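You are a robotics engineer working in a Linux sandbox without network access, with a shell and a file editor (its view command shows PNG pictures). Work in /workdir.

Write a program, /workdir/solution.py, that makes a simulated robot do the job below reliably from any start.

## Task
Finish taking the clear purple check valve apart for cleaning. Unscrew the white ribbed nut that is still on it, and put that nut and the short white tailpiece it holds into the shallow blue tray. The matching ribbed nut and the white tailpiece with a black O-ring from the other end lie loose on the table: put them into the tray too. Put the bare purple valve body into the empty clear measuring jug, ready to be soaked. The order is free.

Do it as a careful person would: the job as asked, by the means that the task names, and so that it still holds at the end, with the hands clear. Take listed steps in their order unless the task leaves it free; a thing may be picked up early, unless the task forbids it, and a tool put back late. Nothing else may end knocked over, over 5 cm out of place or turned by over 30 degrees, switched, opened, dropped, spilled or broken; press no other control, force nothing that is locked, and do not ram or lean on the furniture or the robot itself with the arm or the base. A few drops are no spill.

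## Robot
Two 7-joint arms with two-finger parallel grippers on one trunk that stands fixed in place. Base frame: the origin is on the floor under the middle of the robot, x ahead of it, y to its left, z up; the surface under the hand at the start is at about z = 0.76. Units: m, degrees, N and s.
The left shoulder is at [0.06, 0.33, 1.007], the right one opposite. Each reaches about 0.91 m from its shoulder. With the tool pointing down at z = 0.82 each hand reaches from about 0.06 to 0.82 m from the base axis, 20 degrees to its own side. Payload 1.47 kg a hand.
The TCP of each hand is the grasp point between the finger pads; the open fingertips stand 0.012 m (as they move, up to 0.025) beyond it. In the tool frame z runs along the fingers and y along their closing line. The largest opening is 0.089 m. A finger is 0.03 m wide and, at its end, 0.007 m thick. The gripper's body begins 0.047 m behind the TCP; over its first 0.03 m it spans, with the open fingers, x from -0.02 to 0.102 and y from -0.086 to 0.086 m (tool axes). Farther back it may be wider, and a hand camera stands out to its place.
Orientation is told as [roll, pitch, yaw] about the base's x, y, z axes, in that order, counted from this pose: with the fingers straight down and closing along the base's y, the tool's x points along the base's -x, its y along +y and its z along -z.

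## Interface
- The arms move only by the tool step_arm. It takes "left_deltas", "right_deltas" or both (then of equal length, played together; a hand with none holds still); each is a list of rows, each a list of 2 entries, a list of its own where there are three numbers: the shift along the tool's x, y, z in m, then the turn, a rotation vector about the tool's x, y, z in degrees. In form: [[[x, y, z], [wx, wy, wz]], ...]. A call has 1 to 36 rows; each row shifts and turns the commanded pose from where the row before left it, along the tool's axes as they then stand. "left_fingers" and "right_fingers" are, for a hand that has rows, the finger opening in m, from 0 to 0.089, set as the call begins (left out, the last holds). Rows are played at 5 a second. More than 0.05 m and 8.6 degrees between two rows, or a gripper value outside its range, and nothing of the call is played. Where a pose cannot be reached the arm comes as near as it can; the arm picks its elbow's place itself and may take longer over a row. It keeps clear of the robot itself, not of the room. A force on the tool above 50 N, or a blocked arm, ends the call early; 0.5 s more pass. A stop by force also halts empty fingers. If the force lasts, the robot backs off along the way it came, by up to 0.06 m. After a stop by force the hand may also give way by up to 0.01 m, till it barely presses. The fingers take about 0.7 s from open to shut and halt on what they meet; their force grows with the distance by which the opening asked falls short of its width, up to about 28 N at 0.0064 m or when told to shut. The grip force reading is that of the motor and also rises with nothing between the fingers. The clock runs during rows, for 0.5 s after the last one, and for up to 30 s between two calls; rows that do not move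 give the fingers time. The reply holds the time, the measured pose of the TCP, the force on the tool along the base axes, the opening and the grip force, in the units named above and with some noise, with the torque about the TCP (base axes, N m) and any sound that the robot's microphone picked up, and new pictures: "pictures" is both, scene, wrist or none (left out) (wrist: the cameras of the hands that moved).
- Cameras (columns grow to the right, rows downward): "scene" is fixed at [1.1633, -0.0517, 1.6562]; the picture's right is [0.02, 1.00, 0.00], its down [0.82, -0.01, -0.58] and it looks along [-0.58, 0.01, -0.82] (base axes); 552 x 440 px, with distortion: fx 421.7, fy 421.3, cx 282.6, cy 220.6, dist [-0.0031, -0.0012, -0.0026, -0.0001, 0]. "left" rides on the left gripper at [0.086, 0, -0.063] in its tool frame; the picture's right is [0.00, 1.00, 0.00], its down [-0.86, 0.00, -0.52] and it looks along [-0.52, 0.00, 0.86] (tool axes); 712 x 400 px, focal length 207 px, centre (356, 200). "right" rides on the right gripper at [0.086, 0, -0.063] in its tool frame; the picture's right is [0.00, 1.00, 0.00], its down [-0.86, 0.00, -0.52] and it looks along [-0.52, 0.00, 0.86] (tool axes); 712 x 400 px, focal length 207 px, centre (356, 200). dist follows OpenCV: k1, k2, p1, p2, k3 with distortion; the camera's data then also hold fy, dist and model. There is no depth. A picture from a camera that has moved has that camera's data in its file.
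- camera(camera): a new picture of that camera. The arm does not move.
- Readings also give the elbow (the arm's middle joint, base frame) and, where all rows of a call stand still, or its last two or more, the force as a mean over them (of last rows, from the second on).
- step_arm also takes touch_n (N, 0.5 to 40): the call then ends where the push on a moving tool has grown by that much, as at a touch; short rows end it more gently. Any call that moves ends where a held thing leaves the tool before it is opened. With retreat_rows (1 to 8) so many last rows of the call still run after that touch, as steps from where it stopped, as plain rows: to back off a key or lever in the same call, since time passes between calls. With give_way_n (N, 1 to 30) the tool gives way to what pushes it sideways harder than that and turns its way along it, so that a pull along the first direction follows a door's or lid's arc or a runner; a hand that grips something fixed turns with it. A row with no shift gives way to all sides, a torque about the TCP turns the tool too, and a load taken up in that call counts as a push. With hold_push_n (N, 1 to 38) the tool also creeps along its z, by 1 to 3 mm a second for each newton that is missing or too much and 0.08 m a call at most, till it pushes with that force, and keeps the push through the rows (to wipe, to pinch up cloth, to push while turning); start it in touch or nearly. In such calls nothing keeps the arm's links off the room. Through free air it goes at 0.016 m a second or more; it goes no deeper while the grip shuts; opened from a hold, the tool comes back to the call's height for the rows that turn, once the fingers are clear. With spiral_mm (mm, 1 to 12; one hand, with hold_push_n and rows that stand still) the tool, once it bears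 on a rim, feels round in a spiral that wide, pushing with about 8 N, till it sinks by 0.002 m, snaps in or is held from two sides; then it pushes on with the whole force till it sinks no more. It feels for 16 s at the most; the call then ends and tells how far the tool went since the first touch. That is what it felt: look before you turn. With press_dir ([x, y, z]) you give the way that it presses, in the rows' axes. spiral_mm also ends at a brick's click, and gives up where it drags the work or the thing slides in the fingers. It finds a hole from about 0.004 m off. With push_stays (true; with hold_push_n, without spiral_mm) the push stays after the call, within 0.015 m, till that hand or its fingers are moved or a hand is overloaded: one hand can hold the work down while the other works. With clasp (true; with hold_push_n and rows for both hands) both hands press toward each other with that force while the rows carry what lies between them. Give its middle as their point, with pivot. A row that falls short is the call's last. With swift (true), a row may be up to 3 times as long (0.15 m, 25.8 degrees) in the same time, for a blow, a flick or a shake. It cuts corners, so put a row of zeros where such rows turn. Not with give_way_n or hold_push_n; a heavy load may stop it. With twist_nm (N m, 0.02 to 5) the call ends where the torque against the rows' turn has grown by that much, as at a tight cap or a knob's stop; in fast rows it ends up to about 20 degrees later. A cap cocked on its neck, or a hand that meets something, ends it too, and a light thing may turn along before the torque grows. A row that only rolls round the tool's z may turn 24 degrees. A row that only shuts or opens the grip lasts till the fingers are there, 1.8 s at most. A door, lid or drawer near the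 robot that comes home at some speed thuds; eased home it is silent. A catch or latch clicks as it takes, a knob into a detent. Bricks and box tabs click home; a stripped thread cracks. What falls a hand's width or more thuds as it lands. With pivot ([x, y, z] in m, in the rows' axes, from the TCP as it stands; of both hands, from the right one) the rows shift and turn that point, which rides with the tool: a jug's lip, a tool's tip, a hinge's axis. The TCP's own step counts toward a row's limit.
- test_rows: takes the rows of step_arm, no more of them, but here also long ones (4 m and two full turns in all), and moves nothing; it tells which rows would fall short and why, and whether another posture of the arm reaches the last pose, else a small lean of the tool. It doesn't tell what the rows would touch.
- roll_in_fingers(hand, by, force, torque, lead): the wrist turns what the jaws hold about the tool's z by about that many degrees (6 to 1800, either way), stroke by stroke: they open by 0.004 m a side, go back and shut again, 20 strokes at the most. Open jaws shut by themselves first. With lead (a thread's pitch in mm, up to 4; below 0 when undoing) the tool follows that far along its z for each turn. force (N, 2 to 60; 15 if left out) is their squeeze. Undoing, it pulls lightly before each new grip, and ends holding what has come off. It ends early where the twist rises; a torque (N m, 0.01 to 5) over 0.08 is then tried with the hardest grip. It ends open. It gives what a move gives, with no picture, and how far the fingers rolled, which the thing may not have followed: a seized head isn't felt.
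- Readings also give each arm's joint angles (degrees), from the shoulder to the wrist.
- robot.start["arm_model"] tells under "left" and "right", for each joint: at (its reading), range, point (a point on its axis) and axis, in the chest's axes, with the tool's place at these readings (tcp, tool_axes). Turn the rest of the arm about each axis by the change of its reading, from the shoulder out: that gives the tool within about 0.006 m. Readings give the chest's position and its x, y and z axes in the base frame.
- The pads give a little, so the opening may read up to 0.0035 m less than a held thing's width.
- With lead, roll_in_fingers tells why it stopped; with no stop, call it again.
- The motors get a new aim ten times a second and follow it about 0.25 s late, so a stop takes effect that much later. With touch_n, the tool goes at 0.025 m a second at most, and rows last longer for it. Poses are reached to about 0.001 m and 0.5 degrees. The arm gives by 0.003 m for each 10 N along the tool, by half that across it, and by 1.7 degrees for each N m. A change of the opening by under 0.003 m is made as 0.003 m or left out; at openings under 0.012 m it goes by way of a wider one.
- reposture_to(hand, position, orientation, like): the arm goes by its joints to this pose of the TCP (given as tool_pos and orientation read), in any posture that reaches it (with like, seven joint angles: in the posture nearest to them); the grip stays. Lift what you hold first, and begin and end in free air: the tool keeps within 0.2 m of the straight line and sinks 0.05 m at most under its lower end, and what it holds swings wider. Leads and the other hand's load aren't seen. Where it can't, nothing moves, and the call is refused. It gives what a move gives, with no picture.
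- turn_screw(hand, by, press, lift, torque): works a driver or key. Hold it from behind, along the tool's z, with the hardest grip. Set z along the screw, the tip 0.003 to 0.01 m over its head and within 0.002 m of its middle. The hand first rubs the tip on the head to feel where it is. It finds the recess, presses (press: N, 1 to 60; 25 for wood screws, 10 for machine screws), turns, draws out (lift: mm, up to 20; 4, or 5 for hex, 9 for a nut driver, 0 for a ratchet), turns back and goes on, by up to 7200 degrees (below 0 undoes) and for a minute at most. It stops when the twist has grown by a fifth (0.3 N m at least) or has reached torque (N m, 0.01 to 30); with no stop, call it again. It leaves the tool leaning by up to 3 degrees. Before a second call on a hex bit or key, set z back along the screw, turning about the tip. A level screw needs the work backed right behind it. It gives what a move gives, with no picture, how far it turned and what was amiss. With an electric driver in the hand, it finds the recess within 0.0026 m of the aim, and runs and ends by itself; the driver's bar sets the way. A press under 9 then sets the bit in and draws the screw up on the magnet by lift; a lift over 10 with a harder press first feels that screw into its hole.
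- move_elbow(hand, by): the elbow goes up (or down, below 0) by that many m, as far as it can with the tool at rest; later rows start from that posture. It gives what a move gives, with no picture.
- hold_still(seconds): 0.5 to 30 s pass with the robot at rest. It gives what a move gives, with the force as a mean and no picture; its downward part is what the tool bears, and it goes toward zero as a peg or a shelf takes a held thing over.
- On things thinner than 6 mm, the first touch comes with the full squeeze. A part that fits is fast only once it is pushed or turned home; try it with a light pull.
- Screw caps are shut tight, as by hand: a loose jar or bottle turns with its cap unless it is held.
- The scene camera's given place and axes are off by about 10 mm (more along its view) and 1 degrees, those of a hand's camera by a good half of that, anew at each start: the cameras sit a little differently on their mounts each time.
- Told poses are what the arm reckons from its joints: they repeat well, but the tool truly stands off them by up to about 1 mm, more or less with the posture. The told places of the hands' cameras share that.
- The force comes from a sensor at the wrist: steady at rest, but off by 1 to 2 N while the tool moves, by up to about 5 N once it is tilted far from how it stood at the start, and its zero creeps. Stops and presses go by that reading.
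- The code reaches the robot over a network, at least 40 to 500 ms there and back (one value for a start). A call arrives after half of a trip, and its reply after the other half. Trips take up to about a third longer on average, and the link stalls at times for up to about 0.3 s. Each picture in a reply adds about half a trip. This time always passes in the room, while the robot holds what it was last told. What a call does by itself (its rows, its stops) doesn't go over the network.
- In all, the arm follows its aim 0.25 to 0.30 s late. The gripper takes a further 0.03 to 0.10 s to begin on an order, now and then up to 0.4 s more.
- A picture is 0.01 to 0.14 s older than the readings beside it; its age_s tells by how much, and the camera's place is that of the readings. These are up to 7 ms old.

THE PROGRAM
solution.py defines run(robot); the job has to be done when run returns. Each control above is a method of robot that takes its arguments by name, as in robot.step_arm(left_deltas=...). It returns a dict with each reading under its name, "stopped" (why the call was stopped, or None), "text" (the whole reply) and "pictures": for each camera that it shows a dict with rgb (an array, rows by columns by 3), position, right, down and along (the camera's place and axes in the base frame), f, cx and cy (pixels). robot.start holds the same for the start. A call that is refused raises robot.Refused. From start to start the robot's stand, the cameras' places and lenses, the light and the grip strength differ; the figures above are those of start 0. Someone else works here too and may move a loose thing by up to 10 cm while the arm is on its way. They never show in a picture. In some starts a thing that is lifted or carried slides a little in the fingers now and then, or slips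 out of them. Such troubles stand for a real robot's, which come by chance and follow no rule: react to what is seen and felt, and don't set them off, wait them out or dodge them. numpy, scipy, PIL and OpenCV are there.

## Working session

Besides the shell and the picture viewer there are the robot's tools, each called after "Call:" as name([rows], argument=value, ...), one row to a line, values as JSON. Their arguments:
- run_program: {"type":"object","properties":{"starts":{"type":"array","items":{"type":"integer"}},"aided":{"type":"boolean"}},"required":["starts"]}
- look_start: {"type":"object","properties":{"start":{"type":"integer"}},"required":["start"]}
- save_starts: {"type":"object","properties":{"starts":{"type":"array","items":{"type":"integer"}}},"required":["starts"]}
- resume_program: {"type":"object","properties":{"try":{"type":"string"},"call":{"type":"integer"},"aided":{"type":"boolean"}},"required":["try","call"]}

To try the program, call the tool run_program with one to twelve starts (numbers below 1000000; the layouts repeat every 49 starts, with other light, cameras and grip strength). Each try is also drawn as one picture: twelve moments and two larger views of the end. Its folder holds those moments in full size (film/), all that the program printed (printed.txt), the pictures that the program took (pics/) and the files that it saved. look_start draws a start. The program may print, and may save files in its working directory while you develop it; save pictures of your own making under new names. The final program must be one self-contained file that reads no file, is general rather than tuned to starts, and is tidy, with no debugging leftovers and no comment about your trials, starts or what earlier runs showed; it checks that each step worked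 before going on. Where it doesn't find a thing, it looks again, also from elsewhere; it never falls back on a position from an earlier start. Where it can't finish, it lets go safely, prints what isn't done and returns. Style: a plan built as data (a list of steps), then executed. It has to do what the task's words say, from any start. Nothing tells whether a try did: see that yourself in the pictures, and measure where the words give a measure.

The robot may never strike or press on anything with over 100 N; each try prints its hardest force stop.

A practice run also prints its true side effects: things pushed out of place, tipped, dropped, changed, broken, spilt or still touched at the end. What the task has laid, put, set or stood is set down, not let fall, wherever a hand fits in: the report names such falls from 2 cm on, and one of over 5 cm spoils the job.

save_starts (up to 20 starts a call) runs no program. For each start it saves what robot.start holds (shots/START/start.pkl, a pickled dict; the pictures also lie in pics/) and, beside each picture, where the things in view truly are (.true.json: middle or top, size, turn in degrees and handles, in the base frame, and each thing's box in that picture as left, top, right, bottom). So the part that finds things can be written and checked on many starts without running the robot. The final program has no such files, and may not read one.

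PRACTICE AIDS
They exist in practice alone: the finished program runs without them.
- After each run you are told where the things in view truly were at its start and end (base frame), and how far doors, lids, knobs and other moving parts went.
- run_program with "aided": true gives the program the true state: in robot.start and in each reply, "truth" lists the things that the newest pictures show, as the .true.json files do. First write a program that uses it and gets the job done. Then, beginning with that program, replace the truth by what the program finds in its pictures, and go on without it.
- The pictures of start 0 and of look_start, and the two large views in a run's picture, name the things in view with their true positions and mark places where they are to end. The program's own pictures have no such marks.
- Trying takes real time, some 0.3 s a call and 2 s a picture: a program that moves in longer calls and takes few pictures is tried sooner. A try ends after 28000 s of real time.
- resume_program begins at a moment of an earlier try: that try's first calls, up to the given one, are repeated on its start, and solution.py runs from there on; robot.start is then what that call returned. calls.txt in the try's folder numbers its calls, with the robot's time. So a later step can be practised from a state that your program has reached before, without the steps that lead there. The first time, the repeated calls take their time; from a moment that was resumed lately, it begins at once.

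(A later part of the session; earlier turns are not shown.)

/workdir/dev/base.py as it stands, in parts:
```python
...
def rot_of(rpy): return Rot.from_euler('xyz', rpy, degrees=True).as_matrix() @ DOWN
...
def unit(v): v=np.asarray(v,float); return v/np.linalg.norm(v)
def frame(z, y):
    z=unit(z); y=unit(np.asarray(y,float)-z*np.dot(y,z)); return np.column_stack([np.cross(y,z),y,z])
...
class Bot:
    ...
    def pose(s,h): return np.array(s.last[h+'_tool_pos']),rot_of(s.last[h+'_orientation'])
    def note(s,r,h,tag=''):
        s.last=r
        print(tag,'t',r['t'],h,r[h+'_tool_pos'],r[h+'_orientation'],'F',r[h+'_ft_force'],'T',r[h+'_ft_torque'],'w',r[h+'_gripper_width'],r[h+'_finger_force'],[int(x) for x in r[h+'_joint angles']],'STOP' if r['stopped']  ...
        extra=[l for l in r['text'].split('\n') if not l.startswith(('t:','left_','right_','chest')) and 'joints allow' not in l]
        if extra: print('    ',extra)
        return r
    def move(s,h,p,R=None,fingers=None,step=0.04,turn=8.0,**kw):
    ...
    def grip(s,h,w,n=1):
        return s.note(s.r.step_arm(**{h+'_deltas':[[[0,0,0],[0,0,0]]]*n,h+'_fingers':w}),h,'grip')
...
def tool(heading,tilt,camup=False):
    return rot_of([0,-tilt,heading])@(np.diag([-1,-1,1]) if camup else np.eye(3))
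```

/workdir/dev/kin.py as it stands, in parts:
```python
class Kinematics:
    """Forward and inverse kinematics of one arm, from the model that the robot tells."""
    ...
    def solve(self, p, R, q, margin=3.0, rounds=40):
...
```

```bash
cd /workdir/dev; cat > e4.py <<'EOF'
def spin(deg): return Rot.from_euler('z',deg,degrees=True).as_matrix()
def path_poses(p0,R0,p1,R1,extra,step=0.04,turn=8.0):
    ax=np.cross(R0[:,2],R1[:,2]); s=np.linalg.norm(ax)
    sw=ax/max(s,1e-9)*np.arctan2(s,R0[:,2]@R1[:,2])
    M=(Rot.from_rotvec(sw).as_matrix()@R0).T@R1
    tw=np.degrees(np.arctan2(M[1,0],M[0,0]))+extra
    n=max(1,int(np.ceil(max(np.linalg.norm(p1-p0)/step,(np.degrees(np.linalg.norm(sw))+abs(tw))/turn))))
    return [(p0+(p1-p0)*t,Rot.from_rotvec(sw*t).as_matrix()@R0@spin(tw*t)) for t in np.arange(n+1)/n],tw
class B2(Bot):
    def __init__(s,robot):
        Bot.__init__(s,robot); s.K={h:Kinematics(robot.start,h) for h in('left','right')}; s.T={}
    def go(s,h,p,R=None,fingers=None,step=0.04,**kw):
        p0,R0=s.pose(h); R=R0 if R is None else R; p=np.array(p,float); best=None
        for ex in(0,360,-360):
            P,tw=path_poses(p0,R0,p,R,ex,step)
            if abs(tw)>350: continue
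            q=s.last[h+'_joint angles']; worst=0
            for a,A in P[1:]:
                q,m=s.K[h].solve(a,A,q); worst=max(worst,m)
            c=worst*1000+abs(tw)/1000+max(0,abs(q[6])-160)
            if best is None or c<best[0]: best=c,P
        P=best[1]
        rows=[[(A.T@(b_-a)).tolist(),Rot.from_matrix(A.T@B).as_rotvec(degrees=True).tolist()] for (a,A),(b_,B) in zip(P,P[1:])]
        for i in range(0,len(rows),36):
            a={h+'_deltas':rows[i:i+36]}
            if fingers is not None: a[h+'_fingers']=fingers
            r=s.note(s.r.step_arm(**a,**kw),h,'go')
            if r['stopped']: break
        return r
    def see(s,cam,tag=''):
        r=s.r.camera(camera=cam); s.n+=1
        pickle.dump(dict(r,state={k:v for k,v in s.last.items() if k not in('pictures','text','truth')},tag=tag),open(f'shot{s.n:02d}_{cam}.pkl','wb'))
        s.take(r['truth'])
    def take(s,truth):
        for t in truth:
            if 'centre' not in t: continue
            o=s.T.get(t['name'])
            if o is not None and np.linalg.norm(np.array(o['centre'])-t['centre'])>0.003: print('   MOVED',t['name'],o['centre'],'->',t['centre'],t.get('yaw'),t.get('tilt'))
            s.T[t['name']]=t
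    def c(s,n): return np.array(s.T[n]['centre'])
    def inhand(s,h,n):
        s.see(h,'held '+n); p,R=s.pose(h); print('   INHAND',n,(R.T@(s.c(n)-p)).round(4),'tilt',s.T[n]['tilt'],'w',s.last[h+'_gripper_width'])
        return s.c(n)-p
UP=np.array([0,0,1.0])
def slot(b,u,v):
    y=np.radians(b.T['blue parts tray']['yaw']); c=b.c('blue parts tray')
    return np.array([c[0]+u*np.cos(y)-v*np.sin(y),c[1]+u*np.sin(y)+v*np.cos(y),0.764])
def stow(b,n,uv,yaw,half,w):
    h='right'; off=b.inhand(h,n); p,R=b.pose(h)
    if np.linalg.norm(off)>0.06: return False
    R2=rot_of([0,0,yaw]); 
    b.go(h,slot(b,*uv)+UP*0.1,R2); off=b.inhand(h,n)
    if np.linalg.norm(off)>0.06: return False
    t=slot(b,*uv)+UP*half-off
    b.go(h,t+UP*0.012,step=0.02); b.go(h,t-UP*0.006,step=0.003,touch_n=3)
    b.grip(h,w+0.008); b.go(h,t+UP*0.1,step=0.02); b.see(h,'after'); return True
def run(robot):
    b=B2(robot); b.take(robot.start['truth'])
    b.go('left',[0.35,0.35,1.1],rot_of([0,0,60]))
    for n,uv,yaw,dz,half,w in[('inlet union nut',(-0.023,-0.021),0,0.012,0.0145,0.061),('inlet tailpiece',(-0.053,0.029),-45,0.026,0.016,0.049)]:
        for attempt in range(3):
            b.see('scene')
            b.go('right',b.c(n)+UP*0.13,rot_of([0,0,-90]),fingers=0.089); b.see('right','over '+n)
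            b.go('right',b.c(n)+UP*0.06); b.see('right','near '+n)
            b.go('right',b.c(n)+UP*dz,step=0.02); b.grip('right',0)
            b.go('right',b.c(n)+UP*0.08,step=0.02)
            if stow(b,n,uv,yaw,half,w): break
    b.go('right',[0.35,-0.25,1.05],rot_of([0,0,-120]),fingers=0.089)
    n='clear check valve'
    b.go('left',b.c(n)+UP*0.15,rot_of([0,0,66])); b.see('left','over valve')
    for k in range(2):
        a=unit(b.c('outlet tailpiece')-b.c(n)); R=frame([0,0,-1],np.cross([0,0,-1],a))
        g=b.c(n)-a*0.008
        if k==0: b.go('left',g+UP*0.07,R); b.see('left','near valve')
    b.go('left',g+UP*0.004,R,step=0.02); b.grip('left',0)
    b.go('left',g+UP*0.08,step=0.02); b.inhand('left',n)
    S=np.array([0.5,max(b.c('blue parts tray')[1]+0.2,0.05),0.76])
    b.go('left',S+UP*0.11,tool(-90,90,True)); off=b.inhand('left',n)
    if np.linalg.norm(off)>0.06: b.see('scene'); return
    b.go('left',S+UP*0.076-off,step=0.02); b.go('left',S+UP*0.055-off,step=0.003,touch_n=4)
    b.inhand('left',n)
    N='outlet union nut'
    b.go('right',b.c(N)+UP*0.1,rot_of([0,0,-180])); b.see('right','over standing')
    b.go('right',b.c(N)+UP*0.1,rot_of([0,0,-300]))
    b.go('right',b.c(N)+UP*0.006,step=0.02,fingers=0.08)
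    r=b.note(robot.roll_in_fingers(hand='right',by=-1700,force=28,torque=2,lead=-3),'right','ROLL')
    b.see('left'); 
    p,R=b.pose('right'); b.grip('right',0); b.go('right',p+UP*0.06,step=0.01,touch_n=10)
    if not stow(b,N,(0.023,0.021),-20,0.0145,0.061): b.see('scene'); return
    N='outlet tailpiece'; b.see('left')
    b.go('right',b.pose('right')[0]*[1,1,0]+UP*0.99,fingers=0.07)
    b.go('right',b.c(N)+UP*0.085,rot_of([0,0,-90])); b.see('right','over outlet tailpiece')
    b.go('right',b.c(N)+UP*0.026,step=0.02); b.grip('right',0); b.go('right',b.c(N)+UP*0.07,step=0.02)
    if not stow(b,N,(0.053,-0.028),-45,0.016,0.04): b.see('scene'); return
    b.go('right',[0.35,-0.3,1.05],rot_of([0,0,-120]),fingers=0.089)
    b.grip('left',0.089); p,R=b.pose('left'); b.go('left',p-R[:,2]*0.06,step=0.02); b.see('left','standing body')
    R=tool(-70,55,True); top=b.c(n)+UP*0.064; g=top+UP*0.003-R[:,2]*0.004
    b.go('left',g-R[:,2]*0.07,R); b.see('left','near standing body')
    b.go('left',g,step=0.02); b.grip('left',0); b.go('left',g+UP*0.05,step=0.02); b.inhand('left',n)
    J='measuring jug'; b.see('scene'); y=np.radians(b.T[J]['yaw']); j=b.c(J)-0.015*np.array([np.cos(y),np.sin(y),0]); j[2]=0
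    d=j-[0.06,0.33,0]; D=np.linalg.norm(d); d/=D; R=tool(np.degrees(np.arctan2(d[1],d[0])),55,True)
    b.go('left',g*[1,1,0]+UP*1.05)
    b.go('left',j-d*0.13+UP*1.05,R); b.inhand('left',n)
    t=j-d*max(0.0,min(0.025,D-0.875))
    b.go('left',t+UP*1.05,R,step=0.02); b.inhand('left',n)
    b.go('left',t+UP*0.93,step=0.02); b.inhand('left',n)
    b.go('left',t+UP*0.895,step=0.003,touch_n=3); b.inhand('left',n); b.see('scene')
    b.grip('left',0.062); p,R=b.pose('left'); b.go('left',p-R[:,2]*0.04+UP*0.03,step=0.01); b.see('left','after'); b.go('left',p-R[:,2]*0.15+UP*0.05); b.see('left','after')
EOF
cat base.py kin.py e4.py > ../solution.py
```

```text
(no output)
```

Call:
run_program(starts=[0], aided=true)

```text
start 0: the program ran to its end; ended at 143 s after 59 calls; force stops 0; side effects: valve is still touched; picture: runs/008_start0/film.png
truly, at the start (base frame, m): clear check valve middle [0.674, 0.05, 0.791], turned -24.0 degrees; outlet tailpiece middle [0.641, -0.023, 0.791], turned 156.0 degrees; blue parts tray middle [0.59, -0.15, 0.77], turned -90.0 degrees; inlet tailpiece middle [0.5, 0.05, 0.776], turned -90.0 degrees; parts tray top [0.59, -0.15, 0.764], turned -90.0 degrees; inlet union nut middle [0.47, -0.05, 0.774], turned -90.0 degrees; measuring jug middle [0.915, 0.0, 0.832], turned 0.0 degrees; inlet o-ring middle [0.5, 0.05, 0.791], turned -90.0 degrees
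truly, at the end (base frame, m): clear check valve middle [0.499, 0.038, 0.824], turned 22.0 degrees; outlet tailpiece middle [0.499, -0.019, 0.88], turned 154.0 degrees; blue parts tray middle [0.59, -0.15, 0.77], turned -90.0 degrees; inlet tailpiece middle [0.621, -0.1, 0.78], turned -39.0 degrees; parts tray top [0.59, -0.15, 0.764], turned -90.0 degrees; inlet union nut middle [0.569, -0.127, 0.778], turned 0.0 degrees; measuring jug middle [0.915, 0.0, 0.832], turned 0.0 degrees; valve flap middle [0.499, 0.051, 0.813], turned to -0.0 degrees (shut 0.0, open 50.0); outlet union nut middle [0.499, -0.011, 0.873], turned -90.0 degrees; inlet o-ring middle [0.621, -0.1, 0.795], turned -39.0 degrees; red desk sign middle [0.796, -0.179, 0.807], turned -106.0 degrees; desk sign back leaf middle [0.815, -0.185, 0.807], turned to 0.0 degrees (shut -20.0, open 0.0); long pipe stub middle [0.85, -0.411, 0.777], turned 91.0 degrees
truly, parts that move: desk sign back leaf turns from -20 (shut) to 0 (open) degrees: 0 at the start, 0 to 0 on the way, 0 at the end; valve flap turns from 0 (shut) to 50 (open) degrees: -0 at the start, -0 to -0 on the way, -0 at the end
0604 27.7 [-10, 43, 15, 119, 87, 79, -162] STOP
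     ["stopped in row 6 (left hand): the force on the tool changed by as much as was asked; the commanded pose now lies on the row's line, as far along as the tool got"]
   MOVED clear check valve [0.501, 0.046, 0.878] -> [0.5, 0.05, 0.824] 0.0 0
   MOVED outlet tailpiece [0.5, 0.047, 0.958] -> [0.499, 0.05, 0.904] -180.0 180
   MOVED outlet union nut [0.5, 0.047, 0.939] -> [0.499, 0.05, 0.885] 0.0 0
   INHAND clear check valve [ 0.0087 -0.0011  0.0042] tilt 0 w 0.0604
go t 63.5 right [0.4988, 0.0499, 0.9851] [-0.1, -0.1, -180.0] F [-0.5, -0.3, 0.4] T [0.04, -0.07, 0.01] w 0.0888 0.1 [40, 21, 0, 86, 0, 72, 40] 
go t 67.6 right [0.4988, 0.0501, 0.9848] [0.0, 0.1, 59.7] F [-0.1, -0.2, 0.3] T [0.03, -0.02, 0.01] w 0.0888 0.0 [55, 22, -17, 86, 6, 72, 156] 
go t 69.2 right [0.4991, 0.0494, 0.8909] [0.0, 0.1, 59.8] F [-0.2, -0.4, 1.0] T [0.06, -0.04, 0.0] w 0.08 0.0 [54, 26, -16, 96, 8, 59, 155] 
ROLL t 137.4 right [0.4994, 0.0496, 0.9008] [0.3, -0.7, 10.2] F [0.0, -0.2, 0.6] T [0.03, 0.0, 0.01] w 0.0764 0.0 [9, 29, 38, 95, -20, 61, -136] 
     ['fingers rolled: -1030.0', 'strokes: 6']
   MOVED outlet union nut [0.499, 0.05, 0.885] -> [0.499, 0.05, 0.893] -50.0 0
grip t 139.4 right [0.4994, 0.0495, 0.9009] [0.3, -0.7, 10.2] F [-0.8, -2.3, 0.7] T [0.45, -0.1, -0.02] w 0.0612 27.8 [9, 29, 38, 95, -20, 61, -136] 
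go t 140.7 right [0.4991, 0.0488, 0.904] [0.2, -0.7, 10.2] F [-1.2, -1.6, -0.5] T [-0.18, -0.11, 0.01] w 0.0612 27.7 [9, 28, 38, 95, -20, 61, -136] STOP
     ["stopped in row 2 (right hand): the force on the tool changed by as much as was asked; the commanded pose now lies on the row's line, as far along as the tool got"]
   MOVED outlet tailpiece [0.499, 0.05, 0.903] -> [0.499, 0.049, 0.906] 130.0 180
   MOVED outlet union nut [0.499, 0.05, 0.893] -> [0.499, 0.049, 0.896] -50.0 0
   INHAND outlet union nut [0.0002 0.0002 0.008 ] tilt 0 w 0.0612
go t 142.9 right [0.567, -0.0854, 0.8803] [0.3, -0.1, -8.1] F [0.4, -0.2, 0.3] T [0.02, 0.05, 0.02] w 0.0 22.2 [-2, 25, 32, 102, -16, 56, -135] STOP
     ['stopped in row 5 (right hand): the held thing left the tool; the commanded pose is now the measured one']
   MOVED clear check valve [0.499, 0.049, 0.826] -> [0.499, 0.038, 0.824] 22.0 45
   MOVED outlet tailpiece [0.499, 0.049, 0.906] -> [0.499, -0.019, 0.88] 154.0 135
   MOVED outlet union nut [0.499, 0.049, 0.896] -> [0.499, -0.011, 0.873] -90.0 45
   INHAND outlet union nut [0.0778 0.064  0.0075] tilt 45 w 0.0
```

```bash
cd /workdir/dev; python3 - <<'EOF'
s=open('e4.py').read()
old=s[s.index("    r=b.note(robot.roll_in_fingers"):s.index("    if not stow(b,N,(0.023")]
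new='''    for k in range(8):
        b.grip('right',0)
        if k==0: b.note(robot.step_arm(right_deltas=[[[0,0,-0.00004],[0,0,-5]]]*6),'right','break')
        m=14 if k==0 else 15
        b.note(robot.step_arm(right_deltas=[[[0,0,-0.003*20/360],[0,0,-20]]]*m),'right','stroke')
        p,R=b.pose('right')
        if k>=4:
            r=b.move('right',p+UP*0.015,step=0.002,touch_n=6)
            if not r['stopped']: break
        b.grip('right',0.075)
        b.note(robot.step_arm(right_deltas=[[[0,0,0],[0,0,300/13]]]*13),'right','back')
    b.go('right',p+UP*0.06,step=0.01); b.see('left','nut off')
'''
s=s.replace(old,new)
s='''import builtins
_log=open('log.txt','w')
def print(*a): builtins.print(*a,file=_log,flush=True)
'''+s
open('e4.py','w').write(s)
EOF
cat base.py kin.py e4.py > ../solution.py
```

```text
(no output)
```

Call:
run_program(starts=[0,1,2,3,4,5], aided=true)

```text
start 0: the program ran to its end; ended at 177 s after 122 calls; force stops 0; side effects: none; picture: runs/009_start0/film.png
truly, at the start (base frame, m): clear check valve middle [0.674, 0.05, 0.791], turned -24.0 degrees; outlet tailpiece middle [0.641, -0.023, 0.791], turned 156.0 degrees; blue parts tray middle [0.59, -0.15, 0.77], turned -90.0 degrees; inlet tailpiece middle [0.5, 0.05, 0.776], turned -90.0 degrees; parts tray top [0.59, -0.15, 0.764], turned -90.0 degrees; inlet union nut middle [0.47, -0.05, 0.774], turned -90.0 degrees; measuring jug middle [0.915, 0.0, 0.832], turned 0.0 degrees; inlet o-ring middle [0.5, 0.05, 0.791], turned -90.0 degrees
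truly, at the end (base frame, m): clear check valve middle [0.883, 0.009, 0.827], turned 56.0 degrees; outlet tailpiece middle [0.564, -0.205, 0.787], turned -44.0 degrees; blue parts tray middle [0.59, -0.152, 0.77], turned -89.0 degrees; inlet tailpiece middle [0.618, -0.099, 0.78], turned -44.0 degrees; parts tray top [0.59, -0.152, 0.764], turned -89.0 degrees; inlet union nut middle [0.57, -0.132, 0.778], turned 4.0 degrees; measuring jug middle [0.913, 0.002, 0.832], turned 0.0 degrees; valve flap middle [0.883, 0.009, 0.81], turned to -0.0 degrees (shut 0.0, open 50.0); inlet o-ring middle [0.618, -0.099, 0.795], turned -44.0 degrees; red desk sign middle [0.796, -0.179, 0.807], turned -106.0 degrees; desk sign back leaf middle [0.815, -0.185, 0.807], turned to 0.0 degrees (shut -20.0, open 0.0); outlet union nut middle [0.613, -0.177, 0.778], turned 42.0 degrees
truly, parts that move: desk sign back leaf turns from -20 (shut) to 0 (open) degrees: 0 at the start, 0 to 0 on the way, 0 at the end; valve flap turns from 0 (shut) to 50 (open) degrees: -0 at the start, -0 to -0 on the way, -0 at the end

start 1: the program ran to its end; ended at 214 s after 122 calls; force stops 0; side effects: none; picture: runs/009_start1/film.png
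truly, at the start (base frame, m): clear check valve middle [0.674, 0.1, 0.791], turned -24.0 degrees; outlet tailpiece middle [0.641, 0.027, 0.791], turned 156.0 degrees; blue parts tray middle [0.59, -0.1, 0.77], turned -90.0 degrees; inlet tailpiece middle [0.5, 0.1, 0.776], turned -90.0 degrees; parts tray top [0.59, -0.1, 0.764], turned -90.0 degrees; inlet union nut middle [0.47, 0.0, 0.774], turned -90.0 degrees; measuring jug middle [0.915, 0.05, 0.832], turned 0.0 degrees; inlet o-ring middle [0.5, 0.1, 0.791], turned -90.0 degrees
truly, at the end (base frame, m): clear check valve middle [0.882, 0.055, 0.827], turned 60.0 degrees; outlet tailpiece middle [0.562, -0.153, 0.78], turned 174.0 degrees; blue parts tray middle [0.59, -0.1, 0.77], turned -90.0 degrees; inlet tailpiece middle [0.622, -0.046, 0.78], turned -48.0 degrees; parts tray top [0.59, -0.1, 0.764], turned -90.0 degrees; inlet union nut middle [0.569, -0.076, 0.778], turned 0.0 degrees; measuring jug middle [0.902, 0.055, 0.832], turned 4.0 degrees; inlet o-ring middle [0.622, -0.046, 0.795], turned -48.0 degrees; red desk sign middle [0.796, -0.129, 0.807], turned -106.0 degrees; desk sign back leaf middle [0.815, -0.135, 0.807], turned to 0.0 degrees (shut -20.0, open 0.0); outlet union nut middle [0.616, -0.12, 0.778], turned 39.0 degrees; grey tailpiece middle [0.61, -0.54, 0.82], turned 90.0 degrees; grey union nut middle [0.61, -0.54, 0.801], turned -90.0 degrees; grey pipe union middle [0.61, -0.54, 0.782], turned -90.0 degrees
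truly, parts that move: desk sign back leaf turns from -20 (shut) to 0 (open) degrees: 0 at the start, 0 to 0 on the way, 0 at the end; valve flap turns from 0 (shut) to 50 (open) degrees: -0 at the start, -0 to -0 on the way, -0 at the end

start 2: the program ran to its end; ended at 177 s after 122 calls; force stops 0; side effects: none; picture: runs/009_start2/film.png
truly, at the start (base frame, m): clear check valve middle [0.624, 0.05, 0.791], turned -24.0 degrees; outlet tailpiece middle [0.591, -0.023, 0.791], turned 156.0 degrees; blue parts tray middle [0.54, -0.15, 0.77], turned -90.0 degrees; inlet tailpiece middle [0.45, 0.05, 0.776], turned -90.0 degrees; parts tray top [0.54, -0.15, 0.764], turned -90.0 degrees; inlet union nut middle [0.42, -0.05, 0.774], turned -90.0 degrees; measuring jug middle [0.865, 0.0, 0.832], turned 0.0 degrees; inlet o-ring middle [0.45, 0.05, 0.791], turned -90.0 degrees
truly, at the end (base frame, m): clear check valve middle [0.849, -0.001, 0.827], turned 55.0 degrees; outlet tailpiece middle [0.508, -0.204, 0.78], turned -34.0 degrees; blue parts tray middle [0.54, -0.15, 0.77], turned -90.0 degrees; inlet tailpiece middle [0.569, -0.096, 0.78], turned -45.0 degrees; parts tray top [0.54, -0.15, 0.764], turned -90.0 degrees; inlet union nut middle [0.519, -0.126, 0.778], turned 0.0 degrees; measuring jug middle [0.86, 0.001, 0.832], turned 0.0 degrees; outlet o-ring middle [0.508, -0.204, 0.795], turned -31.0 degrees; red desk sign middle [0.746, -0.179, 0.807], turned -106.0 degrees; desk sign back leaf middle [0.765, -0.185, 0.807], turned to 0.0 degrees (shut -20.0, open 0.0); inlet o-ring middle [0.569, -0.096, 0.795], turned -45.0 degrees; outlet union nut middle [0.561, -0.172, 0.778], turned 40.0 degrees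; grey tailpiece middle [0.56, -0.59, 0.82], turned 90.0 degrees; grey union nut middle [0.56, -0.59, 0.801], turned -90.0 degrees; grey pipe union middle [0.56, -0.59, 0.782], turned -90.0 degrees
truly, parts that move: desk sign back leaf turns from -20 (shut) to 0 (open) degrees: 0 at the start, 0 to 0 on the way, 0 at the end; valve flap turns from 0 (shut) to 50 (open) degrees: -0 at the start, -0 to -0 on the way, -0 at the end

start 3: the program ran to its end; ended at 200 s after 122 calls; force stops 0; side effects: none; picture: runs/009_start3/film.png
truly, at the start (base frame, m): clear check valve middle [0.624, 0.15, 0.791], turned -24.0 degrees; outlet tailpiece middle [0.591, 0.077, 0.791], turned 156.0 degrees; blue parts tray middle [0.54, -0.05, 0.77], turned -90.0 degrees; inlet tailpiece middle [0.45, 0.15, 0.776], turned -90.0 degrees; parts tray top [0.54, -0.05, 0.764], turned -90.0 degrees; inlet union nut middle [0.42, 0.05, 0.774], turned -90.0 degrees; measuring jug middle [0.865, 0.1, 0.832], turned 0.0 degrees; inlet o-ring middle [0.45, 0.15, 0.791], turned -90.0 degrees
truly, at the end (base frame, m): clear check valve middle [0.848, 0.1, 0.827], turned 61.0 degrees; outlet tailpiece middle [0.511, -0.103, 0.78], turned 174.0 degrees; blue parts tray middle [0.54, -0.05, 0.77], turned -90.0 degrees; inlet tailpiece middle [0.573, 0.002, 0.78], turned -43.0 degrees; parts tray top [0.54, -0.05, 0.764], turned -90.0 degrees; inlet union nut middle [0.518, -0.025, 0.778], turned 0.0 degrees; measuring jug middle [0.86, 0.101, 0.832], turned 0.0 degrees; red desk sign middle [0.746, -0.079, 0.807], turned -106.0 degrees; inlet o-ring middle [0.573, 0.002, 0.795], turned -43.0 degrees; desk sign back leaf middle [0.765, -0.085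, 0.807], turned to 0.0 degrees (shut -20.0, open 0.0); grey tailpiece middle [0.56, -0.49, 0.82], turned 90.0 degrees; outlet union nut middle [0.564, -0.069, 0.778], turned 40.0 degrees; grey union nut middle [0.56, -0.49, 0.801], turned -90.0 degrees; grey pipe union middle [0.56, -0.49, 0.782], turned -90.0 degrees
truly, parts that move: desk sign back leaf turns from -20 (shut) to 0 (open) degrees: 0 at the start, 0 to 0 on the way, 0 at the end; valve flap turns from 0 (shut) to 50 (open) degrees: -0 at the start, -0 to -0 on the way, -0 at the end

start 4: the program ran to its end; ended at 217 s after 122 calls; force stops 0; side effects: none; picture: runs/009_start4/film.png
truly, at the start (base frame, m): clear check valve middle [0.624, 0.1, 0.791], turned -24.0 degrees; outlet tailpiece middle [0.591, 0.027, 0.791], turned 156.0 degrees; blue parts tray middle [0.54, -0.1, 0.77], turned -90.0 degrees; inlet tailpiece middle [0.45, 0.1, 0.776], turned -90.0 degrees; parts tray top [0.54, -0.1, 0.764], turned -90.0 degrees; inlet union nut middle [0.42, 0.0, 0.774], turned -90.0 degrees; measuring jug middle [0.865, 0.05, 0.832], turned 0.0 degrees; inlet o-ring middle [0.45, 0.1, 0.791], turned -90.0 degrees; outlet union nut middle [0.599, 0.044, 0.791], turned -24.0 degrees
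truly, at the end (base frame, m): clear check valve middle [0.852, 0.05, 0.827], turned 41.0 degrees; outlet tailpiece middle [0.513, -0.152, 0.78], turned 142.0 degrees; blue parts tray middle [0.54, -0.1, 0.77], turned -90.0 degrees; inlet tailpiece middle [0.566, -0.048, 0.78], turned -44.0 degrees; parts tray top [0.54, -0.1, 0.764], turned -90.0 degrees; inlet union nut middle [0.519, -0.076, 0.778], turned 0.0 degrees; measuring jug middle [0.863, 0.051, 0.832], turned 0.0 degrees; red desk sign middle [0.746, -0.129, 0.807], turned -106.0 degrees; desk sign back leaf middle [0.765, -0.135, 0.807], turned to 0.0 degrees (shut -20.0, open 0.0); inlet o-ring middle [0.566, -0.048, 0.795], turned -44.0 degrees; outlet union nut middle [0.563, -0.122, 0.778], turned 10.0 degrees; grey tailpiece middle [0.56, -0.54, 0.82], turned 90.0 degrees; grey union nut middle [0.56, -0.54, 0.801], turned -90.0 degrees; grey pipe union middle [0.56, -0.54, 0.782], turned -90.0 degrees
truly, parts that move: desk sign back leaf turns from -20 (shut) to 0 (open) degrees: 0 at the start, 0 to 0 on the way, 0 at the end; valve flap turns from 0 (shut) to 50 (open) degrees: -0 at the start, -0 to -0 on the way, -0 at the end

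start 5: the program ran to its end; ended at 215 s after 122 calls; force stops 0; side effects: none; picture: runs/009_start5/film.png
truly, at the start (base frame, m): clear check valve middle [0.674, 0.05, 0.791], turned -24.0 degrees; outlet tailpiece middle [0.641, -0.023, 0.791], turned 156.0 degrees; blue parts tray middle [0.59, -0.15, 0.77], turned -90.0 degrees; inlet tailpiece middle [0.5, 0.05, 0.776], turned -90.0 degrees; parts tray top [0.59, -0.15, 0.764], turned -90.0 degrees; inlet union nut middle [0.47, -0.05, 0.774], turned -90.0 degrees; measuring jug middle [0.915, 0.0, 0.832], turned 0.0 degrees; inlet o-ring middle [0.5, 0.05, 0.791], turned -90.0 degrees
truly, at the end (base frame, m): clear check valve middle [0.879, 0.009, 0.827], turned 59.0 degrees; outlet tailpiece middle [0.563, -0.202, 0.78], turned 176.0 degrees; blue parts tray middle [0.59, -0.15, 0.77], turned -90.0 degrees; inlet tailpiece middle [0.622, -0.1, 0.78], turned -42.0 degrees; parts tray top [0.59, -0.15, 0.764], turned -90.0 degrees; inlet union nut middle [0.569, -0.126, 0.778], turned 0.0 degrees; measuring jug middle [0.909, 0.005, 0.832], turned 0.0 degrees; inlet o-ring middle [0.622, -0.1, 0.795], turned -42.0 degrees; red desk sign middle [0.796, -0.179, 0.807], turned -106.0 degrees; desk sign back leaf middle [0.815, -0.185, 0.807], turned to 0.0 degrees (shut -20.0, open 0.0); outlet union nut middle [0.616, -0.169, 0.778], turned 40.0 degrees
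truly, parts that move: desk sign back leaf turns from -20 (shut) to 0 (open) degrees: 0 at the start, 0 to 0 on the way, 0 at the end; valve flap turns from 0 (shut) to 50 (open) degrees: -0 at the start, -0 to -0 on the way, -0 at the end
```

```bash
cd /workdir/runs; ls
```

```text
003_start0
004_start0
005_start0
006_start0
007_start0
008_start0
009_start0
009_start1
009_start2
009_start3
009_start4
009_start5
```

```bash
cd /workdir/runs; for i in 0 1 2 3 4 5; do echo == $i; grep -E "INHAND|left the|sound|thud|short|block" 009_start$i/log.txt | cut -c1-110 | sed 's/INHAND//' | awk '{printf "%s |", $0} END{print ""}' | sed 's/  */ /g; s/clear check valve/V/g; s/union nut/nut/g; s/tailpiece/tp/g'; done; tail -42 009_start1/log.txt | grep -v "stopped in" | cut -c1-170 | tail -26
```

```text
== 0
 inlet nut [-0.0005 -0. 0.0152] tilt 0 w 0.0612 | inlet nut [-0.0007 -0.0005 0.0179] tilt 0 w 0.0612 | inlet tp [-0.0001 0.0003 0.0259] tilt 0 w 0.0492 | inlet tp [-0.0001 -0.0002 0.0259] tilt 0 w 0.0492 | V [ 0.0095 -0.0009 0.0042] tilt 93 w 0.0604 | V [ 0.0091 -0.0016 0.0051] tilt 6 w 0.0604 | V [ 0.0092 -0.0009 0.0057] tilt 6 w 0.0604 | outlet nut [-0.005 0.0002 0.0077] tilt 1 w 0.0616 | ['heard: thud'] | outlet nut [-0.0054 -0.0014 0.0081] tilt 1 w 0.0616 | outlet tp [-0.0088 -0.0015 0.0348] tilt 82 w 0.0328 | outlet tp [-0.0094 -0.0021 0.0351] tilt 83 w 0.0328 | V [-0.0542 -0.0002 0.042 ] tilt 0 w 0.0516 | V [-0.056 -0.0001 0.044 ] tilt 1 w 0.0516 | V [-0.0558 -0. 0.0438] tilt 1 w 0.0516 | V [-0.0552 -0.0007 0.0438] tilt 2 w 0.0516 | V [-0.0552 0.0002 0.0436] tilt 1 w 0.0516 |
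== 1
 inlet nut [0.0001 0.0008 0.0117] tilt 0 w 0.0612 | inlet nut [-0.0004 -0.0003 0.0113] tilt 0 w 0.0612 | inlet tp [ 0.0007 -0.0005 0.0258] tilt 0 w 0.0491 | inlet tp [ 0.0002 -0.0001 0.0254] tilt 0 w 0.0491 | V [ 0.0092 -0.0011 0.004 ] tilt 90 w 0.0604 | V [0.0087 0.0006 0.005 ] tilt 1 w 0.0604 | V [ 0.0094 -0.0001 0.0056] tilt 0 w 0.0604 | outlet nut [-0.0008 -0.0006 0.0084] tilt 0 w 0.0612 | outlet nut [-0.0006 -0.0007 0.0088] tilt 1 w 0.0612 | outlet tp [0.0001 0.0008 0.0271] tilt 179 w 0.042 | outlet tp [-0.0011 -0.0001 0.0265] tilt 179 w 0.042 | V [-0.0555 -0. 0.0417] tilt 0 w 0.0517 | V [-0.0544 -0.0004 0.0418] tilt 0 w 0.0517 | V [-0.0548 0.0013 0.0415] tilt 0 w 0.0517 | V [-0.0541 0.0005 0.0416] tilt 0 w 0.0517 | V [-0.0548 0.0005 0.0421] tilt 0 w 0.0517 |
== 2
 inlet nut [ 0.0011 -0. 0.0111] tilt 0 w 0.0612 | inlet nut [ 0.0017 -0.0003 0.0108] tilt 0 w 0.0612 | inlet tp [0.0015 0.0001 0.0247] tilt 0 w 0.0491 | inlet tp [-0.0002 -0.0008 0.0257] tilt 0 w 0.0491 | V [0.0082 0.0002 0.0036] tilt 90 w 0.0605 | V [0.0072 0.0003 0.0037] tilt 1 w 0.0605 | V [0.0078 0.0002 0.004 ] tilt 1 w 0.0605 | outlet nut [0.0007 0.0001 0.0091] tilt 0 w 0.0612 | outlet nut [ 0.0001 -0.0004 0.0078] tilt 0 w 0.0612 | outlet tp [-0.0001 0.0001 0.0269] tilt 0 w 0.0491 | outlet tp [-0.0003 -0.0005 0.0269] tilt 0 w 0.0491 | V [-0.054 -0.0003 0.0423] tilt 0 w 0.0517 | V [-0.0542 0.0013 0.0415] tilt 0 w 0.0517 | V [-0.0546 -0.0002 0.0426] tilt 0 w 0.0517 | V [-0.0539 0.0005 0.0426] tilt 0 w 0.0517 | V [-0.0532 -0.0001 0.0418] tilt 0 w 0.0517 |
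== 3
 inlet nut [-0.0006 0.0003 0.0113] tilt 0 w 0.0612 | inlet nut [ 0.0002 -0.0005 0.0116] tilt 0 w 0.0612 | inlet tp [0.0013 0.0005 0.0251] tilt 0 w 0.0491 | inlet tp [0.0018 0.0003 0.0255] tilt 0 w 0.0491 | V [ 0.0088 -0.0009 0.0028] tilt 90 w 0.0604 | V [ 0.0078 -0.0003 0.0039] tilt 1 w 0.0604 | V [ 0.0087 -0.0002 0.0041] tilt 1 w 0.0604 | outlet nut [-0.0006 -0.0001 0.0091] tilt 0 w 0.0615 | outlet nut [-0.0004 -0.0005 0.0092] tilt 0 w 0.0615 | outlet tp [-0. 0. 0.0245] tilt 180 w 0.042 | outlet tp [-0.0016 0.0003 0.0251] tilt 180 w 0.042 | V [-0.0548 -0.0002 0.0411] tilt 0 w 0.0517 | V [-0.0554 0.0008 0.0422] tilt 0 w 0.0517 | V [-0.0549 -0.0002 0.0416] tilt 0 w 0.0517 | V [-0.0557 0.0008 0.0418] tilt 0 w 0.0517 | V [-0.0551 0.0008 0.041 ] tilt 0 w 0.0517 |
== 4
 inlet nut [0.0004 0.0002 0.0129] tilt 0 w 0.0611 | inlet nut [-0.0019 -0.0004 0.0123] tilt 0 w 0.0611 | inlet tp [0.0006 0.0003 0.0252] tilt 0 w 0.0493 | inlet tp [-0.0006 0.0003 0.0257] tilt 1 w 0.0493 | V [0.0082 0.0002 0.0057] tilt 90 w 0.0605 | V [0.0075 0.0001 0.0062] tilt 5 w 0.0605 | V [0.007 0.0007 0.0062] tilt 5 w 0.0605 | outlet nut [-0.0053 0.0007 0.0076] tilt 1 w 0.0614 | outlet nut [-0.006 0.0003 0.0144] tilt 0 w 0.0611 | outlet tp [-0.0006 0.0001 0.0264] tilt 179 w 0.0422 | outlet tp [-0.0009 0.0001 0.0273] tilt 180 w 0.0419 | V [-0.0545 0.0003 0.0434] tilt 0 w 0.0515 | V [-0.0555 0.0002 0.0433] tilt 0 w 0.0515 | V [-0.0555 -0.0002 0.0433] tilt 0 w 0.0515 | V [-0.0561 -0. 0.0433] tilt 1 w 0.0515 | V [-0.0557 0.0002 0.0426] tilt 0 w 0.0515 |
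== 5
 inlet nut [ 0.0002 -0.0005 0.0121] tilt 0 w 0.0611 | inlet nut [0.0005 0.0004 0.0122] tilt 0 w 0.0611 | inlet tp [ 0.0004 -0.0007 0.0266] tilt 0 w 0.0493 | inlet tp [-0.0001 -0.0003 0.0259] tilt 1 w 0.0493 | V [ 0.0093 -0.0002 0.0047] tilt 90 w 0.0605 | V [0.0087 0.0005 0.0046] tilt 0 w 0.0605 | V [0.0089 0.0005 0.0047] tilt 0 w 0.0605 | outlet nut [ 0.0004 -0. 0.0084] tilt 0 w 0.0611 | outlet nut [0.0016 0.0003 0.0087] tilt 0 w 0.0611 | outlet tp [-0.0016 0.0004 0.0249] tilt 180 w 0.0422 | outlet tp [-0.0017 -0.0004 0.0247] tilt 179 w 0.0422 | V [-0.0546 -0.0003 0.0431] tilt 0 w 0.0515 | V [-0.0556 0.0012 0.0424] tilt 0 w 0.0515 | V [-0.0555 0.0007 0.043 ] tilt 0 w 0.0515 | V [-0.0557 0.0007 0.0424] tilt 0 w 0.0515 | V [-0.0547 0. 0.0423] tilt 1 w 0.0515 |
   MOVED clear check valve [0.502, 0.099, 0.823] -> [0.502, 0.1, 0.873] 6.0 0
   MOVED valve flap [0.502, 0.1, 0.806] -> [0.502, 0.1, 0.856] None None
   INHAND clear check valve [-0.0555 -0.      0.0417] tilt 0 w 0.0517
go t 193.2 left [0.5016, 0.1026, 1.0505] [0.1, 55.0, 110.0] F [0.6, -0.2, -1.6] T [0.03, 0.08, -0.02] w 0.0517 27.7 [7, -14, 5, 133, 68, 49, -100] 
go t 196.4 left [0.7763, 0.0908, 1.0495] [0.4, 54.8, 161.8] F [0.2, -0.2, -1.8] T [0.0, 0.03, 0.05] w 0.0517 27.6 [32, 27, -13, 93, 29, 5, -23] 
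   MOVED clear check valve [0.502, 0.1, 0.873] -> [0.779, 0.09, 0.981] 58.0 0
   MOVED valve flap [0.502, 0.1, 0.856] -> [0.778, 0.09, 0.963] None None
   INHAND clear check valve [-0.0544 -0.0004  0.0418] tilt 0 w 0.0517
go t 199.2 left [0.8908, 0.0542, 1.0497] [0.2, 55.2, 161.7] F [0.2, 0.0, -2.1] T [0.0, 0.0, 0.02] w 0.0517 27.8 [25, 60, -17, 40, 24, 26, -10] 
   MOVED clear check valve [0.779, 0.09, 0.981] -> [0.893, 0.052, 0.981] 58.0 0
   MOVED valve flap [0.778, 0.09, 0.963] -> [0.893, 0.053, 0.964] None None
   INHAND clear check valve [-0.0548  0.0013  0.0415] tilt 0 w 0.0517
go t 201.8 left [0.89, 0.0537, 0.9301] [0.3, 55.3, 161.7] F [0.4, -0.3, -1.7] T [0.03, 0.07, 0.04] w 0.0517 27.4 [25, 65, -11, 50, 26, 10, -15] 
   MOVED clear check valve [0.893, 0.052, 0.981] -> [0.893, 0.052, 0.862] 58.0 0
   MOVED valve flap [0.893, 0.053, 0.964] -> [0.892, 0.052, 0.844] None None
   INHAND clear check valve [-0.0541  0.0005  0.0416] tilt 0 w 0.0517
go t 206.0 left [0.8902, 0.0537, 0.897] [0.3, 55.1, 161.7] F [0.8, -1.0, 0.4] T [0.05, 0.13, 0.08] w 0.0517 27.6 [24, 68, -9, 49, 26, 8, -16] STOP
   MOVED clear check valve [0.893, 0.052, 0.862] -> [0.893, 0.052, 0.828] 58.0 0
   MOVED valve flap [0.892, 0.052, 0.844] -> [0.892, 0.053, 0.811] None None
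   INHAND clear check valve [-0.0548  0.0005  0.0421] tilt 0 w 0.0517
grip t 208.3 left [0.8907, 0.0542, 0.8981] [0.2, 55.2, 161.6] F [1.9, 0.0, 2.7] T [0.09, 0.12, 0.06] w 0.0588 0.0 [24, 68, -10, 49, 26, 8, -16] 
go t 210.7 left [0.8579, 0.0635, 0.9498] [0.4, 55.1, 161.7] F [0.3, -0.4, -0.1] T [0.03, 0.04, 0.06] w 0.0615 0.0 [25, 53, -7, 68, 27, 4, -20] 
   MOVED clear check valve [0.893, 0.052, 0.828] -> [0.882, 0.055, 0.827] 60.0 0
   MOVED measuring jug [0.913, 0.052, 0.833] -> [0.902, 0.055, 0.832] 4.0 0
   MOVED valve flap [0.893, 0.053, 0.811] -> [0.882, 0.055, 0.81] None None
go t 212.9 left [0.7742, 0.0933, 1.0332] [0.3, 55.2, 161.8] F [0.5, -0.3, -0.7] T [0.01, 0.01, 0.04] w 0.0615 0.0 [28, 27, -8, 96, 27, 1, -22] 
```

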